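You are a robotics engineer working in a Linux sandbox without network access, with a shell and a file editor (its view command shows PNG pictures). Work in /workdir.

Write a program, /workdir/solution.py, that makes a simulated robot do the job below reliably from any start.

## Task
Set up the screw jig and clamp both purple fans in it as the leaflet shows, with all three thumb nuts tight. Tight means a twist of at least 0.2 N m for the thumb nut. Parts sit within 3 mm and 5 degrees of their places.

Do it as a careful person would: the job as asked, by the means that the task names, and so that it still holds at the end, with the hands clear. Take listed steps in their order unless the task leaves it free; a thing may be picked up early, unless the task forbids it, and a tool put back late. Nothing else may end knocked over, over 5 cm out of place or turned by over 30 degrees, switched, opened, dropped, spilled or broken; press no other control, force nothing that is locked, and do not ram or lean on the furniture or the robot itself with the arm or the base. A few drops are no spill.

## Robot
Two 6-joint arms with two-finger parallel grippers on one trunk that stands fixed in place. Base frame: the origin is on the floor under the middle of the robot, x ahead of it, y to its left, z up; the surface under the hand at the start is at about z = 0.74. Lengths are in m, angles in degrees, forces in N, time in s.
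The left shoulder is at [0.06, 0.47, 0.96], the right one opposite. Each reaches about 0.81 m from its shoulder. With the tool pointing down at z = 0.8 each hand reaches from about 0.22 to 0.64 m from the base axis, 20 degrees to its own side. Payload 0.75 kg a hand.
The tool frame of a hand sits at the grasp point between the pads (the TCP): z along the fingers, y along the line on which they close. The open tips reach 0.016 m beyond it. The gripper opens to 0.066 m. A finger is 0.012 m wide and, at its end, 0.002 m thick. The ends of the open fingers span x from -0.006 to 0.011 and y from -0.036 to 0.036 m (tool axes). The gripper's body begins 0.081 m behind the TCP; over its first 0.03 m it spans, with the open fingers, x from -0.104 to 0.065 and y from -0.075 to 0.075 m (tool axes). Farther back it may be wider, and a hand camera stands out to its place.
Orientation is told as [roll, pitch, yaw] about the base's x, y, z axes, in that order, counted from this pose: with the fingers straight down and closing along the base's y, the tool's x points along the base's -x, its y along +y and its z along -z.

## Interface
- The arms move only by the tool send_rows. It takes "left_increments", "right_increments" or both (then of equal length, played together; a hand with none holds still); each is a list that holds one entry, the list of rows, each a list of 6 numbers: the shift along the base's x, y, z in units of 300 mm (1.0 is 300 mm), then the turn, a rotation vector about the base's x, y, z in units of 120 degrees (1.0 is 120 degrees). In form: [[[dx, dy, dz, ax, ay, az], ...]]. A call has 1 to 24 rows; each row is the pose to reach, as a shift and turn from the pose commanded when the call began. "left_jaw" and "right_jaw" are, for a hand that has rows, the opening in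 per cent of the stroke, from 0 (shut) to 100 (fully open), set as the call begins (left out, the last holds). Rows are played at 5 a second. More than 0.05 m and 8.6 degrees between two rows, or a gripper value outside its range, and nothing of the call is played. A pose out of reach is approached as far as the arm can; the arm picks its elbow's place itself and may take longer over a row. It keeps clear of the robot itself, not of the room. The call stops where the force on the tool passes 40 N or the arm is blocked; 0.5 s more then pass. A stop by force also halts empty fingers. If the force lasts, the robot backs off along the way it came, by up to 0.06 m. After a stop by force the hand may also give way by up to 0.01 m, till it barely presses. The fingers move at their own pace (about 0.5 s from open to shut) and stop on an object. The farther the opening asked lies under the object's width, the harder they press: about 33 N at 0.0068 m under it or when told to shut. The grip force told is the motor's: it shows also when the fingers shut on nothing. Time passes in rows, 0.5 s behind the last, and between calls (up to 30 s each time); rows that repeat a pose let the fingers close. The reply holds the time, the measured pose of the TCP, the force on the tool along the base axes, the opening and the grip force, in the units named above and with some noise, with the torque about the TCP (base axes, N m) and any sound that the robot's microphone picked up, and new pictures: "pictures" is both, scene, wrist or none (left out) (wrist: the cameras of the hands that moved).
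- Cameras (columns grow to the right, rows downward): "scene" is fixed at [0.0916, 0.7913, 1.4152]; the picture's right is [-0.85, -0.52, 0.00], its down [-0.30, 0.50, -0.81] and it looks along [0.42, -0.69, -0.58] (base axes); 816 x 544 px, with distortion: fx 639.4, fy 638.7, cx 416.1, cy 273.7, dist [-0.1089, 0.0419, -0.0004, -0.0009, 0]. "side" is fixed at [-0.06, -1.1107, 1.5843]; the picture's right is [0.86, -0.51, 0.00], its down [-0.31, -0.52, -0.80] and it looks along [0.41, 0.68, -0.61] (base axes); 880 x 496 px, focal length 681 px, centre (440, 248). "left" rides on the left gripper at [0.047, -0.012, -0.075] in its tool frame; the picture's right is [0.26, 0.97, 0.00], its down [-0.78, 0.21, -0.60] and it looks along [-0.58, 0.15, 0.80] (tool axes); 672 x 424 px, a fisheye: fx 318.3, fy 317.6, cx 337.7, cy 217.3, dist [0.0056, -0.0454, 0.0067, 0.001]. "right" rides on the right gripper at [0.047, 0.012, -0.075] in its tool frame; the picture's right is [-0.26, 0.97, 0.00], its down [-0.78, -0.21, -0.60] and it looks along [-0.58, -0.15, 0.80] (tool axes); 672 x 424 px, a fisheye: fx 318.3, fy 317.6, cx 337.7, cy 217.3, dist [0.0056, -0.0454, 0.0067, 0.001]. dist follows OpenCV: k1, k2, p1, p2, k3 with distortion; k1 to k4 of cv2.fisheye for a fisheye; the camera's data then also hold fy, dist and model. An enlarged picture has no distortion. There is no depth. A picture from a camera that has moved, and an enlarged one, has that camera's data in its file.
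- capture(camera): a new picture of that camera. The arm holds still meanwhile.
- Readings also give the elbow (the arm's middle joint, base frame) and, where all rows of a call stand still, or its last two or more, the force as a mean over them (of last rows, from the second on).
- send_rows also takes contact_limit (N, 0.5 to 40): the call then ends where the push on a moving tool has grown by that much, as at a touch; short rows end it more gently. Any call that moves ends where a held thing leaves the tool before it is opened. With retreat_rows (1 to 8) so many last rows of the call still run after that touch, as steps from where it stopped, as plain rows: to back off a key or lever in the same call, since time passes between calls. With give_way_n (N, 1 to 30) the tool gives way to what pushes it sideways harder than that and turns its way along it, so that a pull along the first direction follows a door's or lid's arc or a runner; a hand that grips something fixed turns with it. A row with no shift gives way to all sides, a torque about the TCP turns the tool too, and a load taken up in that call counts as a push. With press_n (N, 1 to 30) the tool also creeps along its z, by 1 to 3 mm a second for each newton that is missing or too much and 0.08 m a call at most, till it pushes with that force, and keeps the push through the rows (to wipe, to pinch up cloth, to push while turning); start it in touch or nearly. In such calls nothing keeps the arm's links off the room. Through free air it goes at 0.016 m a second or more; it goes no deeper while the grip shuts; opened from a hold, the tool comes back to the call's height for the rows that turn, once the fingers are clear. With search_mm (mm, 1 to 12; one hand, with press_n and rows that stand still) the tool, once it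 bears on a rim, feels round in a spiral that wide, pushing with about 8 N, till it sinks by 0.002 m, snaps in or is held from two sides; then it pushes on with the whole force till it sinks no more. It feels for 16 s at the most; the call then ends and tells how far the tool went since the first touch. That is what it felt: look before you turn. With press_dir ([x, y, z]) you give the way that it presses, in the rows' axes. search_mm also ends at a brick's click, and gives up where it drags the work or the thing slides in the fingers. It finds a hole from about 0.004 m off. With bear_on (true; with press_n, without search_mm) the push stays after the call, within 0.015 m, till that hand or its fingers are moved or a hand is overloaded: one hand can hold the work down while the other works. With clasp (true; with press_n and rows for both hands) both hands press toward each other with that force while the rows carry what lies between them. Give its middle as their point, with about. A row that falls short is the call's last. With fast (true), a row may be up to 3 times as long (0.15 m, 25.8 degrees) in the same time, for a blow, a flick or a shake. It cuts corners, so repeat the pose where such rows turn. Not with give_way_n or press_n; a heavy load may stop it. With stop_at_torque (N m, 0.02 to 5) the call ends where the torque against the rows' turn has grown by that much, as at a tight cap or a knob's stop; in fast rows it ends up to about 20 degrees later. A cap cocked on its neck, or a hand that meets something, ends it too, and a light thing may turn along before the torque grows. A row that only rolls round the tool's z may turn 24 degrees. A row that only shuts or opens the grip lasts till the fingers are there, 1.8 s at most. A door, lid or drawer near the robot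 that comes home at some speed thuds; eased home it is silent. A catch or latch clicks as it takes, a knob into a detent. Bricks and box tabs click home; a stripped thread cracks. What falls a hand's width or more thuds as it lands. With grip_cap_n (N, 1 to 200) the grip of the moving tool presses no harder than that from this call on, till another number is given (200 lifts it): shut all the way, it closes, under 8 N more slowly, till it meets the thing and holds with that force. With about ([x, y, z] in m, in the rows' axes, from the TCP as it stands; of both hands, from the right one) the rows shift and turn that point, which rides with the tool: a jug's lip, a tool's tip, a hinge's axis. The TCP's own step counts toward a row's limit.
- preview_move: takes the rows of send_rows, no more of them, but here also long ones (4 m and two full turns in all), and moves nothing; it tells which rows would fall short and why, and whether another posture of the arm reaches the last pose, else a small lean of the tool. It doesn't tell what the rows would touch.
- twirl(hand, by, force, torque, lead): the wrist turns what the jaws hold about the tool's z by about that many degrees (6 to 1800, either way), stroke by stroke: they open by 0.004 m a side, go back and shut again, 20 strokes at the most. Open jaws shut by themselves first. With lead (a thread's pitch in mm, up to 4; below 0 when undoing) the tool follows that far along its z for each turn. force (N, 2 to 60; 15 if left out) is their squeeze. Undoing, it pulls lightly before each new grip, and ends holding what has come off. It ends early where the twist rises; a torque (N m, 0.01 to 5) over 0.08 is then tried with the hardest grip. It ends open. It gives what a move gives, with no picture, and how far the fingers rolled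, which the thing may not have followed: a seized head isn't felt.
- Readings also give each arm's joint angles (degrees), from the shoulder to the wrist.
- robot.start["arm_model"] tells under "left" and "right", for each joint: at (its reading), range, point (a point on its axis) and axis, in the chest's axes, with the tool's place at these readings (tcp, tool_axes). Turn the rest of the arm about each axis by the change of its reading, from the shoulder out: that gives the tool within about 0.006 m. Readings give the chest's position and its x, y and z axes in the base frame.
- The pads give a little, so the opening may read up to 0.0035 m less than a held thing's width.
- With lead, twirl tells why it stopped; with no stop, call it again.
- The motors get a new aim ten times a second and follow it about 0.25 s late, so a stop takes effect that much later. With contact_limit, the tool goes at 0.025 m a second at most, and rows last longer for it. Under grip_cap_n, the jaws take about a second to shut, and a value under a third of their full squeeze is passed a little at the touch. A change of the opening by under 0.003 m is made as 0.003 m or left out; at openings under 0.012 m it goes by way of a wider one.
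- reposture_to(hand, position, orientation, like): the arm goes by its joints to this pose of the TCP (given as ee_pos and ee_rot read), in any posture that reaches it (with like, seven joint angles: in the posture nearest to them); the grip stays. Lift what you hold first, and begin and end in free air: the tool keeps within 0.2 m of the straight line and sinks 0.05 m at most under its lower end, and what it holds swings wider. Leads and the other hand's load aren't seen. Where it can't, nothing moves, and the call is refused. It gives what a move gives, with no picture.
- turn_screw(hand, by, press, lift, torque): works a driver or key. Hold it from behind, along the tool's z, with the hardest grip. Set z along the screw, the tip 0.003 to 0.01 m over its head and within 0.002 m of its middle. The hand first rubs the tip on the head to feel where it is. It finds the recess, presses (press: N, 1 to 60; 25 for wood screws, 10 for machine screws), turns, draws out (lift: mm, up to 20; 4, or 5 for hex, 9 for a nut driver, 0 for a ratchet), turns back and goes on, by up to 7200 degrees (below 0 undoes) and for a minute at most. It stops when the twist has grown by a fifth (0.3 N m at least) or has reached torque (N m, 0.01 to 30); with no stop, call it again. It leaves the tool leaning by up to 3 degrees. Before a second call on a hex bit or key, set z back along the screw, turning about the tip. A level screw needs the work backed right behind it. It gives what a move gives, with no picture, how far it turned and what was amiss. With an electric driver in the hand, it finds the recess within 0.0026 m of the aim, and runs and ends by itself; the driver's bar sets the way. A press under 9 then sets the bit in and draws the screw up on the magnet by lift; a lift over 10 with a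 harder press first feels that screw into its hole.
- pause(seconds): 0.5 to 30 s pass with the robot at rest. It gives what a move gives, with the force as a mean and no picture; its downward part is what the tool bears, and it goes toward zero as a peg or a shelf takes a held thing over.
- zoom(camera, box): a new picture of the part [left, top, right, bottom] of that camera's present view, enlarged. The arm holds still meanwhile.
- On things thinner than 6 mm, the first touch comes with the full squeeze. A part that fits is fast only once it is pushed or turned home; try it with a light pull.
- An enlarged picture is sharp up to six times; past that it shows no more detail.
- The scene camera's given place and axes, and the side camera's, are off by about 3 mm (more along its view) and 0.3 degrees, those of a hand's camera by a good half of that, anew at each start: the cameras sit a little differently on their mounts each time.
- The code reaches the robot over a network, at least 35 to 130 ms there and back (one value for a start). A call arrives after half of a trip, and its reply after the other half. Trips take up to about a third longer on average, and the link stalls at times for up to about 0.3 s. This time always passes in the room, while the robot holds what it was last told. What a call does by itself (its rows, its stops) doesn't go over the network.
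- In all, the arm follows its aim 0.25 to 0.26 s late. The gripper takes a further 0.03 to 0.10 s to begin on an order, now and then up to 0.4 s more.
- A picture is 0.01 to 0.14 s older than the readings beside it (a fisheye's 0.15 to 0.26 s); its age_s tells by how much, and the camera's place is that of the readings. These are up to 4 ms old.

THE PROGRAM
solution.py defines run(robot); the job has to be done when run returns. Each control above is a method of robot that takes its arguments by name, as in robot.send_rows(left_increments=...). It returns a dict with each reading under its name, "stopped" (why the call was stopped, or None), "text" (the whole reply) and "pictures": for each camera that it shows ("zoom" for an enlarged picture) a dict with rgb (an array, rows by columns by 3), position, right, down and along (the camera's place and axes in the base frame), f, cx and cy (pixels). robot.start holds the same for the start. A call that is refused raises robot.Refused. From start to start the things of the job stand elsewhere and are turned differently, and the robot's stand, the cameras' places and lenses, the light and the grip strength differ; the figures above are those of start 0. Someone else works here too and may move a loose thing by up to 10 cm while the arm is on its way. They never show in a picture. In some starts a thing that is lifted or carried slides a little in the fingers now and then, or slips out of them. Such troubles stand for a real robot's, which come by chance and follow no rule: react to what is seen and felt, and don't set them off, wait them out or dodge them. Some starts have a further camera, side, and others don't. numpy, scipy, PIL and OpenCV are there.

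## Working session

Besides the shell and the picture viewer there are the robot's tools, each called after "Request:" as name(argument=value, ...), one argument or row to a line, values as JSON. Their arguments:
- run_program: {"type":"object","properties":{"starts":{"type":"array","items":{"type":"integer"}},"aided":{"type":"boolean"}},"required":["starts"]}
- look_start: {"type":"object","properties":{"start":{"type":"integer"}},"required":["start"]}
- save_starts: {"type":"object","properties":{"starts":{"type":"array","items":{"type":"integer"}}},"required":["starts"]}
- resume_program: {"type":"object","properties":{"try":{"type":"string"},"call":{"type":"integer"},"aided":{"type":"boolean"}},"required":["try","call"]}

Start 0 reads:
clock: 0.0
left_ee_pos: [0.2782, 0.0827, 1.0532]
left_ee_rot: [0.6, 0.3, -0.1]
left_ft_force: [-0.9, 1.1, 0.7]
left_wrist_torque: [0.04, -0.01, -0.03]
left_grip_width: 0.066
left_gripper_force: 0.1
left_joint angles: [60.6, 17.7, 0.0, 67.5, 0.1, 95.5, 60.4]
left_elbow: [0.1331, 0.341, 1.228]
right_ee_pos: [0.3387, -0.2455, 1.0705]
right_ee_rot: [-0.4, 0.4, 0.0]
right_ft_force: [-0.2, -0.3, -0.2]
right_wrist_torque: [0.02, -0.01, -0.02]
right_grip_width: 0.066
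right_gripper_force: 0.0
right_joint angles: [38.8, 0.1, 0.0, 87.9, 0.0, 92.6, 38.8]
right_elbow: [0.1071, -0.4318, 1.2599]
chest position: [-0.0, -0.0001, 0.96]
chest axes: [[1.0, -0.0002, 0.0], [0.0002, 1.0, 0.0], [0.0, 0.0, 1.0]]
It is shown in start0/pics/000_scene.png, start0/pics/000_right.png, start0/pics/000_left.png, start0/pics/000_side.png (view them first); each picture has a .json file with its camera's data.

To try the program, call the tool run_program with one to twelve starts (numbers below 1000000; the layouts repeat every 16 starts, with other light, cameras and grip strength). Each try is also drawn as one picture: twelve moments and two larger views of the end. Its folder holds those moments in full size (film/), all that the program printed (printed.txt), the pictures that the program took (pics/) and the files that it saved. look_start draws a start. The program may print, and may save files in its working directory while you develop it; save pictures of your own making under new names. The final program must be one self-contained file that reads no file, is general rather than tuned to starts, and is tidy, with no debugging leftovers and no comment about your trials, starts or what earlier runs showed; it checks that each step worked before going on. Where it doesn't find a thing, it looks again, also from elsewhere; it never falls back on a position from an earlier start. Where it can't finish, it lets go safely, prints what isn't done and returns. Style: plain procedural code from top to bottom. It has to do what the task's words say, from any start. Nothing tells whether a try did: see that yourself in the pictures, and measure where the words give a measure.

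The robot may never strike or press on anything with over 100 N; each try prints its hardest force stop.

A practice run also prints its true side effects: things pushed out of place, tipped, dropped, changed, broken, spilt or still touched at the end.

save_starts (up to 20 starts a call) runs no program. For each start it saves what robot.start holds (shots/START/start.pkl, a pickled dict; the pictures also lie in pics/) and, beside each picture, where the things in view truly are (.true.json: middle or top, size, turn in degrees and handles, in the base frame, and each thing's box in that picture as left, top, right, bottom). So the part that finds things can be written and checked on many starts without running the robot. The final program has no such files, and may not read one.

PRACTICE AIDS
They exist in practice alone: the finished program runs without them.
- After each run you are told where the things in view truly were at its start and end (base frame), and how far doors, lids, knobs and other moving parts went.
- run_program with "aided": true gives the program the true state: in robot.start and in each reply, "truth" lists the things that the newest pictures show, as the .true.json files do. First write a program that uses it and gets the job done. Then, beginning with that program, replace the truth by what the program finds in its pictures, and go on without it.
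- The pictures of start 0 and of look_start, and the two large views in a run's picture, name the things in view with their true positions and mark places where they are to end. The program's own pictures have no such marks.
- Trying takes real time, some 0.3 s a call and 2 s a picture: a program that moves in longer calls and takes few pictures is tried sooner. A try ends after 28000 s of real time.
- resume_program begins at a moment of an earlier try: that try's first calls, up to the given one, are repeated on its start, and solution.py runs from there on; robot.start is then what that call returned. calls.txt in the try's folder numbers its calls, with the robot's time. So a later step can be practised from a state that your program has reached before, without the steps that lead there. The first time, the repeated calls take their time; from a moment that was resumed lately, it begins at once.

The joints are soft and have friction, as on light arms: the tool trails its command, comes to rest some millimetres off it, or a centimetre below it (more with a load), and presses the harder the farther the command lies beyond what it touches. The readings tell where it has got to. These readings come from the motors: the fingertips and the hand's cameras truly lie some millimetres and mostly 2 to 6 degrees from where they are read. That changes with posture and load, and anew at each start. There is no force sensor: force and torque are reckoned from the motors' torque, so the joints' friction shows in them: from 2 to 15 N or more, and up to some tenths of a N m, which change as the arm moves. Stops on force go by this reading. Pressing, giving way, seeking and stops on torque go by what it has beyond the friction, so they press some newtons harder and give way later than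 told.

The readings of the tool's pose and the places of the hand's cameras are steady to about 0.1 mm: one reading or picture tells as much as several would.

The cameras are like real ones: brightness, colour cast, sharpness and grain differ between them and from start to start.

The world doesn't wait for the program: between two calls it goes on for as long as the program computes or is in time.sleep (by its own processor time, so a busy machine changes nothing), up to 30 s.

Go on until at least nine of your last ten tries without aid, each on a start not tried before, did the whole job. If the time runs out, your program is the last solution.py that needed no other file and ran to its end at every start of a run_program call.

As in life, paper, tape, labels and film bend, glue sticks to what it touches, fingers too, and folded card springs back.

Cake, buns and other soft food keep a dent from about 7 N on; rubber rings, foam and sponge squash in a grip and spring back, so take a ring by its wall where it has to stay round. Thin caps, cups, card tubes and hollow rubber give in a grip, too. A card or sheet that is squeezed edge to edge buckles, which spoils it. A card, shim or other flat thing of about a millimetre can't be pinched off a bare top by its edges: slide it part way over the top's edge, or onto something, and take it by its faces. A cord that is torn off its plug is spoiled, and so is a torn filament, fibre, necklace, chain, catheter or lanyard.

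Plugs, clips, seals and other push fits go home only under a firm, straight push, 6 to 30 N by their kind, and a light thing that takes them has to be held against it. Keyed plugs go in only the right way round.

```bash
cd /workdir; ls -laR . | head -60; nproc; free -g; python3 -V
```

```text
.:
total 16
drwxr-xr-x  4 agent agent 4096 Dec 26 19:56 .
drwxr-xr-x 22 root  root  4096 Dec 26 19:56 ..
drwxr-xr-x  2 agent agent 4096 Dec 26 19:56 pics
drwxr-xr-x  3 agent agent 4096 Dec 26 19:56 start0

./pics:
total 8
drwxr-xr-x 2 agent agent 4096 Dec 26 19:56 .
drwxr-xr-x 4 agent agent 4096 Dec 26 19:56 ..

./start0:
total 12
drwxr-xr-x 3 agent agent 4096 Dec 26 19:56 .
drwxr-xr-x 4 agent agent 4096 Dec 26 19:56 ..
drwxr-xr-x 2 agent agent 4096 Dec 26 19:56 pics

./start0/pics:
total 2172
drwxr-xr-x 2 agent agent   4096 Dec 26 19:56 .
drwxr-xr-x 3 agent agent   4096 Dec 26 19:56 ..
-rw-r--r-- 1 agent agent    272 Jan  1  1970 000_left.json
-rw-r--r-- 1 agent agent 412569 Jan  1  1970 000_left.png
-rw-r--r-- 1 agent agent    273 Jan  1  1970 000_right.json
-rw-r--r-- 1 agent agent 443862 Jan  1  1970 000_right.png
-rw-r--r-- 1 agent agent    279 Jan  1  1970 000_scene.json
-rw-r--r-- 1 agent agent 730206 Jan  1  1970 000_scene.png
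-rw-r--r-- 1 agent agent    198 Jan  1  1970 000_side.json
-rw-r--r-- 1 agent agent 605696 Jan  1  1970 000_side.png
2
               total        used        free      shared  buff/cache   available
Mem:               3           0           3           0           0           3
Swap:              0           0           0
Python 3.13.15
```

View /workdir/start0/pics/000_scene.png

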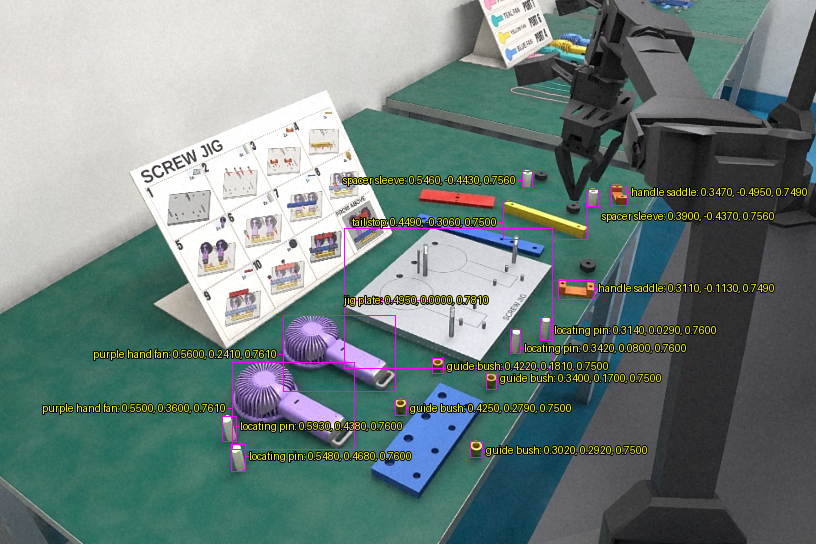

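View /workdir/start0/pics/000_right.png

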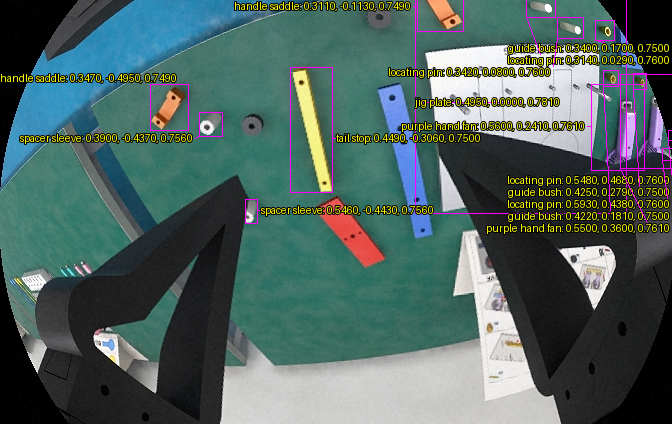

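View /workdir/start0/pics/000_left.png

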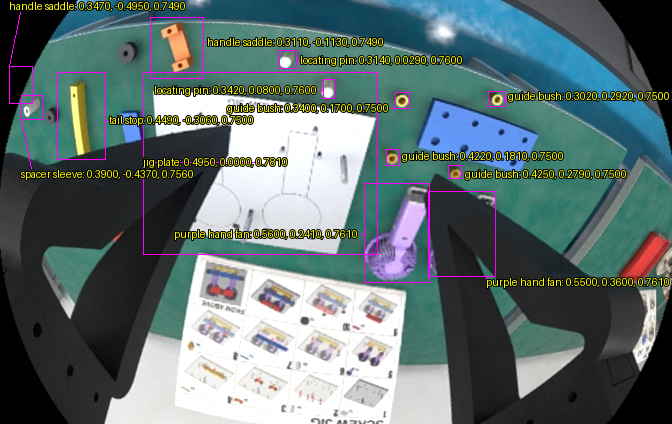

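View /workdir/start0/pics/000_side.png

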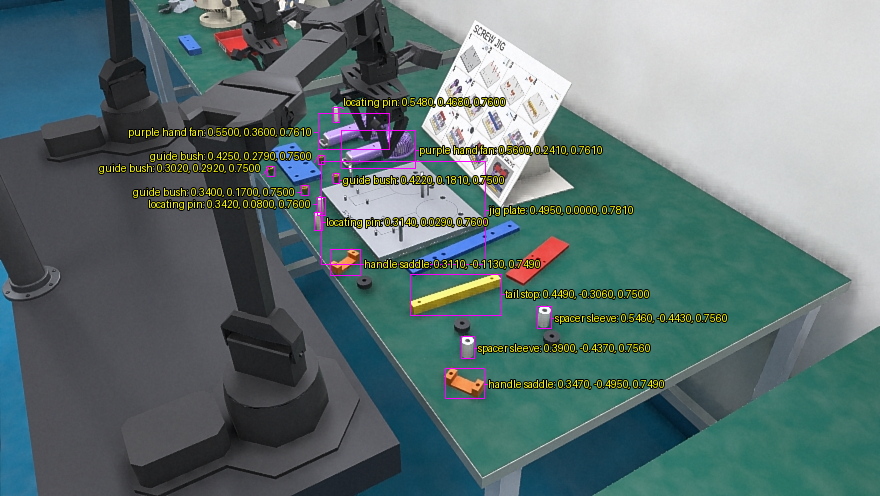

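Request:
save_starts(
  starts=[0,1,2,3,4,5,6,7,8,9,10,11,12,13,14,15],
)

```text
shots/0: start.pkl, pics/000_scene.true.json, pics/000_right.true.json, pics/000_left.true.json, pics/000_side.true.json
shots/1: start.pkl, pics/000_scene.true.json, pics/000_right.true.json, pics/000_left.true.json, pics/000_side.true.json
shots/2: start.pkl, pics/000_scene.true.json, pics/000_right.true.json, pics/000_left.true.json, pics/000_side.true.json
shots/3: start.pkl, pics/000_scene.true.json, pics/000_right.true.json, pics/000_left.true.json, pics/000_side.true.json
shots/4: start.pkl, pics/000_scene.true.json, pics/000_right.true.json, pics/000_left.true.json, pics/000_side.true.json
shots/5: start.pkl, pics/000_scene.true.json, pics/000_right.true.json, pics/000_left.true.json, pics/000_side.true.json
shots/6: start.pkl, pics/000_scene.true.json, pics/000_right.true.json, pics/000_left.true.json, pics/000_side.true.json
shots/7: start.pkl, pics/000_scene.true.json, pics/000_right.true.json, pics/000_left.true.json, pics/000_side.true.json
shots/8: start.pkl, pics/000_scene.true.json, pics/000_right.true.json, pics/000_left.true.json, pics/000_side.true.json
shots/9: start.pkl, pics/000_scene.true.json, pics/000_right.true.json, pics/000_left.true.json, pics/000_side.true.json
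shots/10: start.pkl, pics/000_scene.true.json, pics/000_right.true.json, pics/000_left.true.json, pics/000_side.true.json
shots/11: start.pkl, pics/000_scene.true.json, pics/000_right.true.json, pics/000_left.true.json, pics/000_side.true.json
shots/12: start.pkl, pics/000_scene.true.json, pics/000_right.true.json, pics/000_left.true.json, pics/000_side.true.json
shots/13: start.pkl, pics/000_scene.true.json, pics/000_right.true.json, pics/000_left.true.json, pics/000_side.true.json
shots/14: start.pkl, pics/000_scene.true.json, pics/000_right.true.json, pics/000_left.true.json, pics/000_side.true.json
shots/15: start.pkl, pics/000_scene.true.json, pics/000_right.true.json, pics/000_left.true.json, pics/000_side.true.json
```

```bash
cd /workdir; cat start0/pics/*.json; python3 -c "
import numpy, scipy, cv2, PIL; print(numpy.__version__, scipy.__version__, cv2.__version__, PIL.__version__)"; pip list 2>/dev/null
```

```text
{"position": [0.2308, 0.0689, 1.1289], "right": [-0.2533, 0.9673, 0.0112], "down": [0.7802, 0.1975, 0.5936], "along": [0.572, 0.1591, -0.8047], "f": 318.3, "cx": 337.7, "cy": 217.3, "fy": 317.6, "dist": [0.0056, -0.0454, 0.0067, 0.001], "model": "fisheye", "age_s": 0.207}{"position": [0.2916, -0.2324, 1.1452], "right": [0.257, 0.9664, -0.0083], "down": [0.78, -0.2024, 0.5921], "along": [0.5705, -0.1587, -0.8058], "f": 318.3, "cx": 337.7, "cy": 217.3, "fy": 317.6, "dist": [0.0056, -0.0454, 0.0067, 0.001], "model": "fisheye", "age_s": 0.206}{"position": [0.0916, 0.7913, 1.4152], "right": [-0.8533, -0.5214, 0.0], "down": [-0.3027, 0.4953, -0.8143], "along": [0.4246, -0.6948, -0.5805], "f": 639.4, "cx": 416.1, "cy": 273.7, "fy": 638.7, "dist": [-0.1089, 0.0419, -0.0004, -0.0009, 0], "model": "radial", "age_s": 0.026}{"position": [-0.06, -1.1107, 1.5843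], "right": [0.8598, -0.5106, 0.0], "down": [-0.3093, -0.5208, -0.7957], "along": [0.4063, 0.6842, -0.6057], "f": 681.4, "cx": 440.0, "cy": 248.0, "age_s": 0.043}2.3.5 1.16.1 4.12.0 12.3.0
```

```bash
cd /workdir; ls shots/0 shots/0/pics; python3 -c "
import pickle, json
s=pickle.load(open('shots/0/start.pkl','rb'))
for k,v in s.items():
    if k=='pictures':
        for c,p in v.items(): print(c,{a:(b if a!='rgb' else b.shape) for a,b in p.items()})
    else: print(k,repr(v))
"; cat shots/0/pics/000_scene.true.json
```

```text
shots/0:
pics
start.pkl

shots/0/pics:
000_left.json
000_left.png
000_left.true.json
000_right.json
000_right.png
000_right.true.json
000_scene.json
000_scene.png
000_scene.true.json
000_side.json
000_side.png
000_side.true.json
stopped None
text 'clock: 0.0\nleft_ee_pos: [0.2782, 0.0827, 1.0532]\nleft_ee_rot: [0.6, 0.3, -0.1]\nleft_ft_force: [-0.9, 1.1, 0.7]\nleft_wrist_torque: [0.04, -0.01, -0.03]\nleft_grip_width: 0.066\nleft_gripper_force: 0.1\nleft_joint angles: [60.6, 17.7, 0.0, 67.5, 0.1, 95.5, 60.4]\nleft_elbow: [0.1331, 0.341, 1.228]\nright_ee_pos: [0.3387, -0.2455, 1.0705]\nright_ee_rot: [-0.4, 0.4, 0.0]\nright_ft_force: [-0.2, -0.3, -0.2]\nright_wrist_torque: [0.02, -0.01, -0.02]\nright_grip_width: 0.066\nright_gripper_force: 0.0\nright_joint angles: [38.8, 0.1, 0.0, 87.9, 0.0, 92.6, 38.8]\nright_elbow: [0.1071, -0.4318, 1.2599]\nchest position: [-0.0, -0.0001, 0.96]\nchest axes: [[1.0, -0.0002, 0.0], [0.0002, 1.0, 0.0], [0.0, 0.0, 1.0]]'
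clock 0.0
left_ee_pos [0.2782, 0.0827, 1.0532]
left_ee_rot [0.6, 0.3, -0.1]
left_ft_force [-0.9, 1.1, 0.7]
left_wrist_torque [0.04, -0.01, -0.03]
left_grip_width 0.066
left_gripper_force 0.1
left_joint angles [60.6, 17.7, 0.0, 67.5, 0.1, 95.5, 60.4]
left_elbow [0.1331, 0.341, 1.228]
right_ee_pos [0.3387, -0.2455, 1.0705]
right_ee_rot [-0.4, 0.4, 0.0]
right_ft_force [-0.2, -0.3, -0.2]
right_wrist_torque [0.02, -0.01, -0.02]
right_grip_width 0.066
right_gripper_force 0.0
right_joint angles [38.8, 0.1, 0.0, 87.9, 0.0, 92.6, 38.8]
right_elbow [0.1071, -0.4318, 1.2599]
chest position [-0.0, -0.0001, 0.96]
chest axes [[1.0, -0.0002, 0.0], [0.0002, 1.0, 0.0], [0.0, 0.0, 1.0]]
scene {'position': array([0.0916, 0.7913, 1.4152]), 'right': array([-0.8533, -0.5214,  0.    ]), 'down': array([-0.3027,  0.4953, -0.8143]), 'along': array([ 0.4246, -0.6948, -0.5805]), 'f': 639.4, 'cx': 416.1, 'cy': 273.7, 'fy': 638.7, 'dist': array([-0.1089,  0.0419, -0.0004, -0.0009,  0.    ]), 'model': 'radial', 'age_s': 0.026, 'rgb': (544, 816, 3)}
right {'position': array([ 0.2916, -0.2324,  1.1452]), 'right': array([ 0.257 ,  0.9664, -0.0083]), 'down': array([ 0.78  , -0.2024,  0.5921]), 'along': array([ 0.5705, -0.1587, -0.8058]), 'f': 318.3, 'cx': 337.7, 'cy': 217.3, 'fy': 317.6, 'dist': array([ 0.0056, -0.0454,  0.0067,  0.001 ]), 'model': 'fisheye', 'age_s': 0.206, 'rgb': (424, 672, 3)}
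left {'position': array([0.2308, 0.0689, 1.1289]), 'right': array([-0.2533,  0.9673,  0.0112]), 'down': array([0.7802, 0.1975, 0.5936]), 'along': array([ 0.572 ,  0.1591, -0.8047]), 'f': 318.3, 'cx': 337.7, 'cy': 217.3, 'fy': 317.6, 'dist': array([ 0.0056, -0.0454,  0.0067,  0.001 ]), 'model': 'fisheye', 'age_s': 0.207, 'rgb': (424, 672, 3)}
side {'position': array([-0.06  , -1.1107,  1.5843]), 'right': array([ 0.8598, -0.5106,  0.    ]), 'down': array([-0.3093, -0.5208, -0.7957]), 'along': array([ 0.4063,  0.6842, -0.6057]), 'f': 681.4, 'cx': 440.0, 'cy': 248.0, 'age_s': 0.043, 'rgb': (496, 880, 3)}
arm_model {'left': {'at': [60.58, 17.7, 0.0, 67.49, 0.06, 95.49, 60.44], 'range': [[-175.0, 175.0], [-104.0, 70.0], [0.0, 0.0], [2.0, 178.0], [-175.0, 175.0], [-105.0, 126.0], [-175.0, 175.0]], 'point': [[0.06, 0.47, -0.048], [0.06, 0.47, 0.0], [0.06, 0.47, 0.0], [0.1327, 0.3411, 0.2677], [0.2306, 0.1676, 0.2845], [0.2795, 0.0808, 0.2929], [0.2788, 0.0818, 0.1881]], 'axis': [[0.0, 0.0, -1.0], [0.871, 0.4912, 0.0], [0.0, 0.0, 0.0], [0.871, 0.4912, 0.0], [-0.4895, 0.868, -0.0839], [0.8711, 0.4911, -0.001], [0.0067, -0.0099, 0.9999]], 'slides': [False, False, False, False, False, False, False], 'tcp': [0.2782, 0.0827, 0.0931], 'tool_axes': [[-1.0, 0.0017, 0.0059], [0.0017, 1.0, 0.0099], [-0.0059, 0.0099, -0.9999]]}, 'right': {'at': [38.84, 0.12, 0.0, 87.9, 0.01, 92.56, 38.81], 'range': [[-175.0, 175.0], [-104.0, 70.0], [0.0, 0.0], [2.0, 178.0], [-175.0, 175.0], [-105.0, 126.0], [-175.0, 175.0]], 'point': [[0.06, -0.47, -0.0481], [0.06, -0.47, 0.0], [0.06, -0.47, 0.0], [0.1069, -0.4323, 0.2999], [0.2626, -0.3069, 0.3068], [0.3404, -0.2442, 0.3102], [0.3396, -0.2449, 0.2055]], 'axis': [[0.0, 0.0, 1.0], [-0.6271, 0.7789, 0.0], [0.0, 0.0, 0.0], [-0.6271, 0.7789, 0.0], [0.7785, 0.6267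, 0.0345], [-0.6271, 0.7789, 0.0002], [-0.008, -0.0063, -0.9999]], 'slides': [False, False, False, False, False, False, False], 'tcp': [0.3389, -0.2455, 0.1105], 'tool_axes': [[-1.0, 0.0004, 0.0072], [0.0003, 1.0, -0.0063], [-0.0072, -0.0063, -1.0]]}}
{"time_s": 0.0, "things": [{"name": "jig plate", "centre": [0.495, 0.0, 0.781], "size": [0.29, 0.25, 0.083], "yaw": -90.0, "tilt": 0, "foot_top_z": [0.74, 0.823], "box": [344, 228, 552, 368]}, {"name": "locating pin", "centre": [0.548, 0.468, 0.76], "size": [0.012, 0.012, 0.04], "yaw": 149.0, "tilt": 0, "foot_top_z": [0.74, 0.78], "box": [231, 444, 245, 471]}, {"name": "guide bush", "centre": [0.34, 0.17, 0.75], "size": [0.015, 0.015, 0.02], "yaw": 151.0, "tilt": 0, "foot_top_z": [0.74, 0.759], "box": [486, 373, 496, 389]}, {"name": "locating pin", "centre": [0.314, 0.029, 0.76], "size": [0.012, 0.012, 0.04], "yaw": -155.0, "tilt": 0, "foot_top_z": [0.74, 0.78], "box": [540, 317, 550, 340]}, {"name": "guide bush", "centre": [0.425, 0.279, 0.75], "size": [0.015, 0.015, 0.02], "yaw": 39.0, "tilt": 0, "foot_top_z": [0.74, 0.759], "box": [395, 399, 406, 415]}, {"name": "locating pin", "centre": [0.593, 0.438, 0.76], "size": [0.012, 0.012, 0.04], "yaw": 56.0, "tilt": 0, "foot_top_z": [0.74, 0.78], "box": [222, 416, 236, 441]}, {"name": "guide bush", "centre": [0.302, 0.292, 0.75], "size": [0.015, 0.015, 0.02], "yaw": 91.0, "tilt": 0, "foot_top_z": [0.74, 0.759], "box": [470, 441, 482, 457]}, {"name": "locating pin", "centre": [0.342, 0.08, 0.76], "size": [0.012, 0.012, 0.04], "yaw": -16.0, "tilt": 0, "foot_top_z": [0.74, 0.78], "box": [510, 329, 520, 353]}, {"name": "guide bush", "centre": [0.422, 0.181, 0.75], "size": [0.015, 0.015, 0.02], "yaw": -6.0, "tilt": 0, "foot_top_z": [0.74, 0.759], "box": [432, 358, 443, 373]}, {"name":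 "handle saddle", "centre": [0.311, -0.113, 0.749], "size": [0.06, 0.022, 0.018], "yaw": 21.0, "tilt": 0, "foot_top_z": [0.74, 0.758], "box": [558, 280, 594, 299]}, {"name": "purple hand fan", "centre": [0.56, 0.241, 0.761], "size": [0.092, 0.189, 0.042], "yaw": -91.0, "tilt": 4, "foot_top_z": [0.733, 0.789], "handles": [[0.524, 0.242, 0.756]], "box": [283, 315, 395, 391]}, {"name": "spacer sleeve", "centre": [0.39, -0.437, 0.756], "size": [0.018, 0.018, 0.032], "yaw": -13.0, "tilt": 0, "foot_top_z": [0.74, 0.772], "box": [586, 189, 598, 206]}, {"name": "handle saddle", "centre": [0.347, -0.495, 0.749], "size": [0.06, 0.022, 0.018], "yaw": 120.0, "tilt": 0, "foot_top_z": [0.74, 0.758], "box": [611, 185, 627, 205]}, {"name": "purple hand fan", "centre": [0.55, 0.36, 0.761], "size": [0.092, 0.189, 0.042], "yaw": -90.0, "tilt": 4, "foot_top_z": [0.733, 0.789], "handles": [[0.514, 0.36, 0.756]], "box": [232, 362, 354, 449]}, {"name": "spacer sleeve", "centre": [0.546, -0.443, 0.756], "size": [0.018, 0.018, 0.032], "yaw": 153.0, "tilt": 0, "foot_top_z": [0.74, 0.772], "box": [522, 171, 532, 187]}, {"name": "tail stop", "centre": [0.449, -0.306, 0.75], "size": [0.18, 0.016, 0.02], "yaw": -5.0, "tilt": 0, "foot_top_z": [0.74, 0.76], "box": [503, 201, 587, 239]}]}
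```

```bash
cd /workdir; cat > solution.py <<'EOF'
import numpy as np, pickle
from PIL import Image
def run(robot):
    print(robot.start.get('truth'))
    def z(cam, box, name):
        r = robot.zoom(camera=cam, box=box)
        p = r['pictures']['zoom']
        print(name, {k:(v if k!='rgb' else v.shape) for k,v in p.items()}, r['text'])
        Image.fromarray(p['rgb']).save(name+'.png')
    z('scene',[120,80,420,350],'leaf_all')
    z('scene',[135,140,271,230],'leaf_a')
    z('scene',[230,105,366,195],'leaf_b')
    z('scene',[170,200,306,290],'leaf_c')
    z('scene',[265,160,401,250],'leaf_d')
    z('scene',[200,250,336,340],'leaf_e')
    z('scene',[285,200,421,290],'leaf_f')
    z('scene',[335,220,565,373],'plate')
    z('left',[170,245,420,424],'leaf_left')
    z('left',[140,70,390,260],'plate_left')
    print([m for m in dir(robot) if not m.startswith('_')])
EOF
```

```text
(no output)
```

Request:
run_program(
  starts=[0],
  aided=true,
)

```text
start 0: the program ran to its end; ended at 5 s after 10 calls; force stops 0; side effects: none; picture: runs/002_start0/film.png
truly, at the start (base frame, m): jig plate middle [0.495, 0.0, 0.781], turned -90.0 degrees; locating pin middle [0.548, 0.468, 0.76], turned 149.0 degrees; guide bush middle [0.34, 0.17, 0.75], turned 151.0 degrees; locating pin middle [0.314, 0.029, 0.76], turned -155.0 degrees; guide bush middle [0.425, 0.279, 0.75], turned 39.0 degrees; locating pin middle [0.593, 0.438, 0.76], turned 56.0 degrees; guide bush middle [0.302, 0.292, 0.75], turned 91.0 degrees; locating pin middle [0.342, 0.08, 0.76], turned -16.0 degrees; guide bush middle [0.422, 0.181, 0.75], turned -6.0 degrees; handle saddle middle [0.311, -0.113, 0.749], turned 21.0 degrees; purple hand fan middle [0.56,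 0.241, 0.761], turned -91.0 degrees; spacer sleeve middle [0.39, -0.437, 0.756], turned -13.0 degrees; handle saddle middle [0.347, -0.495, 0.749], turned 120.0 degrees; purple hand fan middle [0.55, 0.36, 0.761], turned -90.0 degrees; spacer sleeve middle [0.546, -0.443, 0.756], turned 153.0 degrees; tail stop middle [0.449, -0.306, 0.75], turned -5.0 degrees
truly, at the end (base frame, m): jig plate middle [0.495, 0.0, 0.781], turned -90.0 degrees; locating pin middle [0.548, 0.468, 0.76], turned 149.0 degrees; guide bush middle [0.34, 0.17, 0.75], turned 151.0 degrees; locating pin middle [0.314, 0.029, 0.76], turned -155.0 degrees; guide bush middle [0.425, 0.279, 0.75], turned 39.0 degrees; locating pin middle [0.593, 0.438, 0.76], turned 56.0 degrees; guide bush middle [0.302, 0.292, 0.75], turned 91.0 degrees; locating pin middle [0.342, 0.08, 0.76], turned -16.0 degrees; guide bush middle [0.422, 0.181, 0.75], turned -6.0 degrees; handle saddle middle [0.311, -0.113, 0.749], turned 21.0 degrees; purple hand fan middle [0.56, 0.241, 0.761], turned -91.0 degrees; spacer sleeve middle [0.39, -0.437, 0.756], turned -13.0 degrees; handle saddle middle [0.347, -0.495, 0.749], turned 120.0 degrees; purple hand fan middle [0.55, 0.36, 0.761], turned -90.0 degrees; spacer sleeve middle [0.546, -0.443, 0.756], turned 153.0 degrees; tail stop middle [0.449, -0.306, 0.75], turned -5.0 degrees

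leaf_b {'position': array([0.0916, 0.7913, 1.4152]), 'right': array([-0.8533, -0.5214,  0.    ]), 'down': array([-0.3027,  0.4953, -0.8143]), 'along': array([ 0.4246, -0.6948, -0.5805]), 'f': 3742.8, 'cx': 1107.9, 'cy': 1003.7, 'age_s': 0.043, 'rgb': (542, 816, 3)} 5.85 times; it has an f, cx and cy of its own
leaf_c {'position': array([0.0916, 0.7913, 1.4152]), 'right': array([-0.8533, -0.5214,  0.    ]), 'down': array([-0.3027,  0.4953, -0.8143]), 'along': array([ 0.4246, -0.6948, -0.5805]), 'f': 3735.4, 'cx': 1460.7, 'cy': 441.3, 'age_s': 0.018, 'rgb': (542, 816, 3)} 5.84 times; it has an f, cx and cy of its own
leaf_d {'position': array([0.0916, 0.7913, 1.4152]), 'right': array([-0.8533, -0.5214,  0.    ]), 'down': array([-0.3027,  0.4953, -0.8143]), 'along': array([ 0.4246, -0.6948, -0.5805]), 'f': 3801.3, 'cx': 905.8, 'cy': 682.7, 'age_s': 0.04, 'rgb': (542, 816, 3)} 5.95 times; it has an f, cx and cy of its own
leaf_e {'position': array([0.0916, 0.7913, 1.4152]), 'right': array([-0.8533, -0.5214,  0.    ]), 'down': array([-0.3027,  0.4953, -0.8143]), 'along': array([ 0.4246, -0.6948, -0.5805]), 'f': 3763.4, 'cx': 1288.0, 'cy': 143.4, 'age_s': 0.015, 'rgb': (542, 816, 3)} 5.89 times; it has an f, cx and cy of its own
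leaf_f {'position': array([0.0916, 0.7913, 1.4152]), 'right': array([-0.8533, -0.5214,  0.    ]), 'down': array([-0.3027,  0.4953, -0.8143]), 'along': array([ 0.4246, -0.6948, -0.5805]), 'f': 3815.8, 'cx': 786.5, 'cy': 443.1, 'age_s': 0.044, 'rgb': (542, 816, 3)} 5.97 times; it has an f, cx and cy of its own
plate {'position': array([0.0916, 0.7913, 1.4152]), 'right': array([-0.8533, -0.5214,  0.    ]), 'down': array([-0.3027,  0.4953, -0.8143]), 'along': array([ 0.4246, -0.6948, -0.5805]), 'f': 2243.2, 'cx': 287.1, 'cy': 189.7, 'age_s': 0.023, 'rgb': (542, 816, 3)} 3.51 times; it has an f, cx and cy of its own
leaf_left {'position': array([0.2308, 0.0688, 1.1286]), 'right': array([-0.2534,  0.9673,  0.0101]), 'down': array([0.7799, 0.1981, 0.5938]), 'along': array([ 0.5723,  0.1584, -0.8046]), 'f': 650.3, 'cx': 467.3, 'cy': 18.6, 'age_s': 0.2, 'rgb': (672, 672, 3)} 2.04 times; it has an f, cx and cy of its own
plate_left {'position': array([0.2308, 0.0688, 1.1286]), 'right': array([-0.2534,  0.9673,  0.0101]), 'down': array([0.7799, 0.1981, 0.5938]), 'along': array([ 0.5724,  0.1584, -0.8046]), 'f': 686.5, 'cx': 548.9, 'cy': 487.0, 'age_s': 0.215, 'rgb': (672, 672, 3)} 2.16 times; it has an f, cx and cy of its own
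['Refused', 'start']
```

```bash
cd /workdir; ls -R runs | head -80; cat runs/002_start0/calls.txt; head -c 6000 runs/002_start0/printed.txt
```

```text
runs:
002_start0

runs/002_start0:
calls.txt
film
film.png
leaf_a.png
leaf_all.png
leaf_b.png
leaf_c.png
leaf_d.png
leaf_e.png
leaf_f.png
leaf_left.png
pics
plate.png
plate_left.png
printed.txt
solution.py

runs/002_start0/film:
00_0s.png
01_0s.png
02_0s.png
03_0s.png
04_0s.png
05_0s.png
06_5s.png
07_5s.png
08_5s.png
09_5s.png
10_5s.png
11_5s.png

runs/002_start0/pics:
000_left.json
000_left.png
000_right.json
000_right.png
000_scene.json
000_scene.png
000_side.json
000_side.png
001_zoom.json
001_zoom.png
002_zoom.json
002_zoom.png
003_zoom.json
003_zoom.png
004_zoom.json
004_zoom.png
005_zoom.json
005_zoom.png
006_zoom.json
006_zoom.png
007_zoom.json
007_zoom.png
008_zoom.json
008_zoom.png
009_zoom.json
009_zoom.png
010_zoom.json
010_zoom.png
1 0.2 s zoom
2 0.7 s zoom
3 1.2 s zoom
4 1.7 s zoom
5 2.2 s zoom
6 2.7 s zoom
7 3.3 s zoom
8 3.7 s zoom
9 4.3 s zoom
10 4.7 s zoom
[{'name': 'jig plate', 'centre': [0.495, 0.0, 0.781], 'size': [0.29, 0.25, 0.083], 'yaw': -90.0, 'tilt': 0, 'foot_top_z': [0.74, 0.823]}, {'name': 'locating pin', 'centre': [0.548, 0.468, 0.76], 'size': [0.012, 0.012, 0.04], 'yaw': 149.0, 'tilt': 0, 'foot_top_z': [0.74, 0.78]}, {'name': 'guide bush', 'centre': [0.34, 0.17, 0.75], 'size': [0.015, 0.015, 0.02], 'yaw': 151.0, 'tilt': 0, 'foot_top_z': [0.74, 0.759]}, {'name': 'locating pin', 'centre': [0.314, 0.029, 0.76], 'size': [0.012, 0.012, 0.04], 'yaw': -155.0, 'tilt': 0, 'foot_top_z': [0.74, 0.78]}, {'name': 'guide bush', 'centre': [0.425, 0.279, 0.75], 'size': [0.015, 0.015, 0.02], 'yaw': 39.0, 'tilt': 0, 'foot_top_z': [0.74, 0.759]}, {'name': 'locating pin', 'centre': [0.593, 0.438, 0.76], 'size':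 [0.012, 0.012, 0.04], 'yaw': 56.0, 'tilt': 0, 'foot_top_z': [0.74, 0.78]}, {'name': 'guide bush', 'centre': [0.302, 0.292, 0.75], 'size': [0.015, 0.015, 0.02], 'yaw': 91.0, 'tilt': 0, 'foot_top_z': [0.74, 0.759]}, {'name': 'locating pin', 'centre': [0.342, 0.08, 0.76], 'size': [0.012, 0.012, 0.04], 'yaw': -16.0, 'tilt': 0, 'foot_top_z': [0.74, 0.78]}, {'name': 'guide bush', 'centre': [0.422, 0.181, 0.75], 'size': [0.015, 0.015, 0.02], 'yaw': -6.0, 'tilt': 0, 'foot_top_z': [0.74, 0.759]}, {'name': 'handle saddle', 'centre': [0.311, -0.113, 0.749], 'size': [0.06, 0.022, 0.018], 'yaw': 21.0, 'tilt': 0, 'foot_top_z': [0.74, 0.758]}, {'name': 'purple hand fan', 'centre': [0.56, 0.241, 0.761], 'size': [0.092, 0.189, 0.042], 'yaw': -91.0, 'tilt': 4, 'foot_top_z': [0.733, 0.789], 'handles': [[0.524, 0.242, 0.756]]}, {'name': 'spacer sleeve', 'centre': [0.39, -0.437, 0.756], 'size': [0.018, 0.018, 0.032], 'yaw': -13.0, 'tilt': 0, 'foot_top_z': [0.74, 0.772]}, {'name': 'handle saddle', 'centre': [0.347, -0.495, 0.749], 'size': [0.06, 0.022, 0.018], 'yaw': 120.0, 'tilt': 0, 'foot_top_z': [0.74, 0.758]}, {'name': 'purple hand fan', 'centre': [0.55, 0.36, 0.761], 'size': [0.092, 0.189, 0.042], 'yaw': -90.0, 'tilt': 4, 'foot_top_z': [0.733, 0.789], 'handles': [[0.514, 0.36, 0.756]]}, {'name': 'spacer sleeve', 'centre': [0.546, -0.443, 0.756], 'size': [0.018, 0.018, 0.032], 'yaw': 153.0, 'tilt': 0, 'foot_top_z': [0.74, 0.772]}, {'name': 'tail stop', 'centre': [0.449, -0.306, 0.75], 'size': [0.18, 0.016, 0.02], 'yaw': -5.0, 'tilt': 0, 'foot_top_z': [0.74, 0.76]}]
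leaf_all {'position': array([0.0916, 0.7913, 1.4152]), 'right': array([-0.8533, -0.5214,  0.    ]), 'down': array([-0.3027,  0.4953, -0.8143]), 'along': array([ 0.4246, -0.6948, -0.5805]), 'f': 1246.1, 'cx': 701.2, 'cy': 389.3, 'age_s': 0.019, 'rgb': (542, 816, 3)} 1.95 times; it has an f, cx and cy of its own
leaf_a {'position': array([0.0916, 0.7913, 1.4152]), 'right': array([-0.8533, -0.5214,  0.    ]), 'down': array([-0.3027,  0.4953, -0.8143]), 'along': array([ 0.4246, -0.6948, -0.5805]), 'f': 3678.5, 'cx': 1655.2, 'cy': 791.4, 'age_s': 0.044, 'rgb': (542, 816, 3)} 5.75 times; it has an f, cx and cy of its own
leaf_b {'position': array([0.0916, 0.7913, 1.4152]), 'right': array([-0.8533, -0.5214,  0.    ]), 'down': array([-0.3027,  0.4953, -0.8143]), 'along': array([ 0.4246, -0.6948, -0.5805]), 'f': 3742.8, 'cx': 1107.9, 'cy': 1003.7, 'age_s': 0.043, 'rgb': (542, 816, 3)} 5.85 times; it has an f, cx and cy of its own
leaf_c {'position': array([0.0916, 0.7913, 1.4152]), 'right': array([-0.8533, -0.5214,  0.    ]), 'down': array([-0.3027,  0.4953, -0.8143]), 'along': array([ 0.4246, -0.6948, -0.5805]), 'f': 3735.4, 'cx': 1460.7, 'cy': 441.3, 'age_s': 0.018, 'rgb': (542, 816, 3)} 5.84 times; it has an f, cx and cy of its own
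leaf_d {'position': array([0.0916, 0.7913, 1.4152]), 'right': array([-0.8533, -0.5214,  0.    ]), 'down': array([-0.3027,  0.4953, -0.8143]), 'along': array([ 0.4246, -0.6948, -0.5805]), 'f': 3801.3, 'cx': 905.8, 'cy': 682.7, 'age_s': 0.04, 'rgb': (542, 816, 3)} 5.95 times; it has an f, cx and cy of its own
leaf_e {'position': array([0.0916, 0.7913, 1.4152]), 'right': array([-0.8533, -0.5214,  0.    ]), 'down': array([-0.3027,  0.4953, -0.8143]), 'along': array([ 0.4246, -0.6948, -0.5805]), 'f': 3763.4, 'cx': 1288.0, 'cy': 143.4, 'age_s': 0.015, 'rgb': (542, 816, 3)} 5.89 times; it has an f, cx and cy of its own
leaf_f {'position': array([0.0916, 0.7913, 1.4152]), 'right': array([-0.8533, -0.5214,  0.    ]), 'down': array([-0.3027,  0.4953, -0.8143]), 'along': array([ 0.4246, -0.6948, -0.5805]), 'f': 3815.8, 'cx': 786.5, 'cy': 443.1, 'age_s': 0.044, 'rgb': (542, 816, 3)} 5.97 times; it has an f, cx and cy of its own
plate {'position': array([0.0916, 0.7913, 1.4152]), 'right': array([-0.8533, -0.5214,  0.    ]), 'down': array([-0.3027,  0.4953, -0.8143]), 'along': array([ 0.4246, -0.6948, -0.5805]), 'f': 2243.2, 'cx': 287.1, 'cy': 189.7, 'age_s': 0.023, 'rgb': (542, 816, 3)} 3.51 times; it has an f, cx and cy of its own
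leaf_left {'position': array([0.2308, 0.0688, 1.1286]), 'right': array([-0.2534,  0.9673,  0.0101]), 'down': array([0.7799, 0.1981, 0.5938]), 'along': array([ 0.5723,  0.1584, -0.8046]), 'f': 650.3, 'cx': 467.3, 'cy': 18.6, 'age_s': 0.2, 'rgb': (672, 672, 3)} 2.04 times; it has an f, cx and cy of its own
plate_left {'position': array([0.2308, 0.0688, 1.1286]), 'right': array([-0.2534,  0.9673,  0.0101]), 'down': array([0.7799, 0.1981, 0.5938]), 'along': array([ 0.5724,  0.1584, -0.8046]), 'f': 686.5, 'cx': 548.9, 'cy': 487.0, 'age_s': 0.215, 'rgb': (672, 672, 3)} 2.16 times; it has an f, cx and cy of its own
['Refused', 'start']
```

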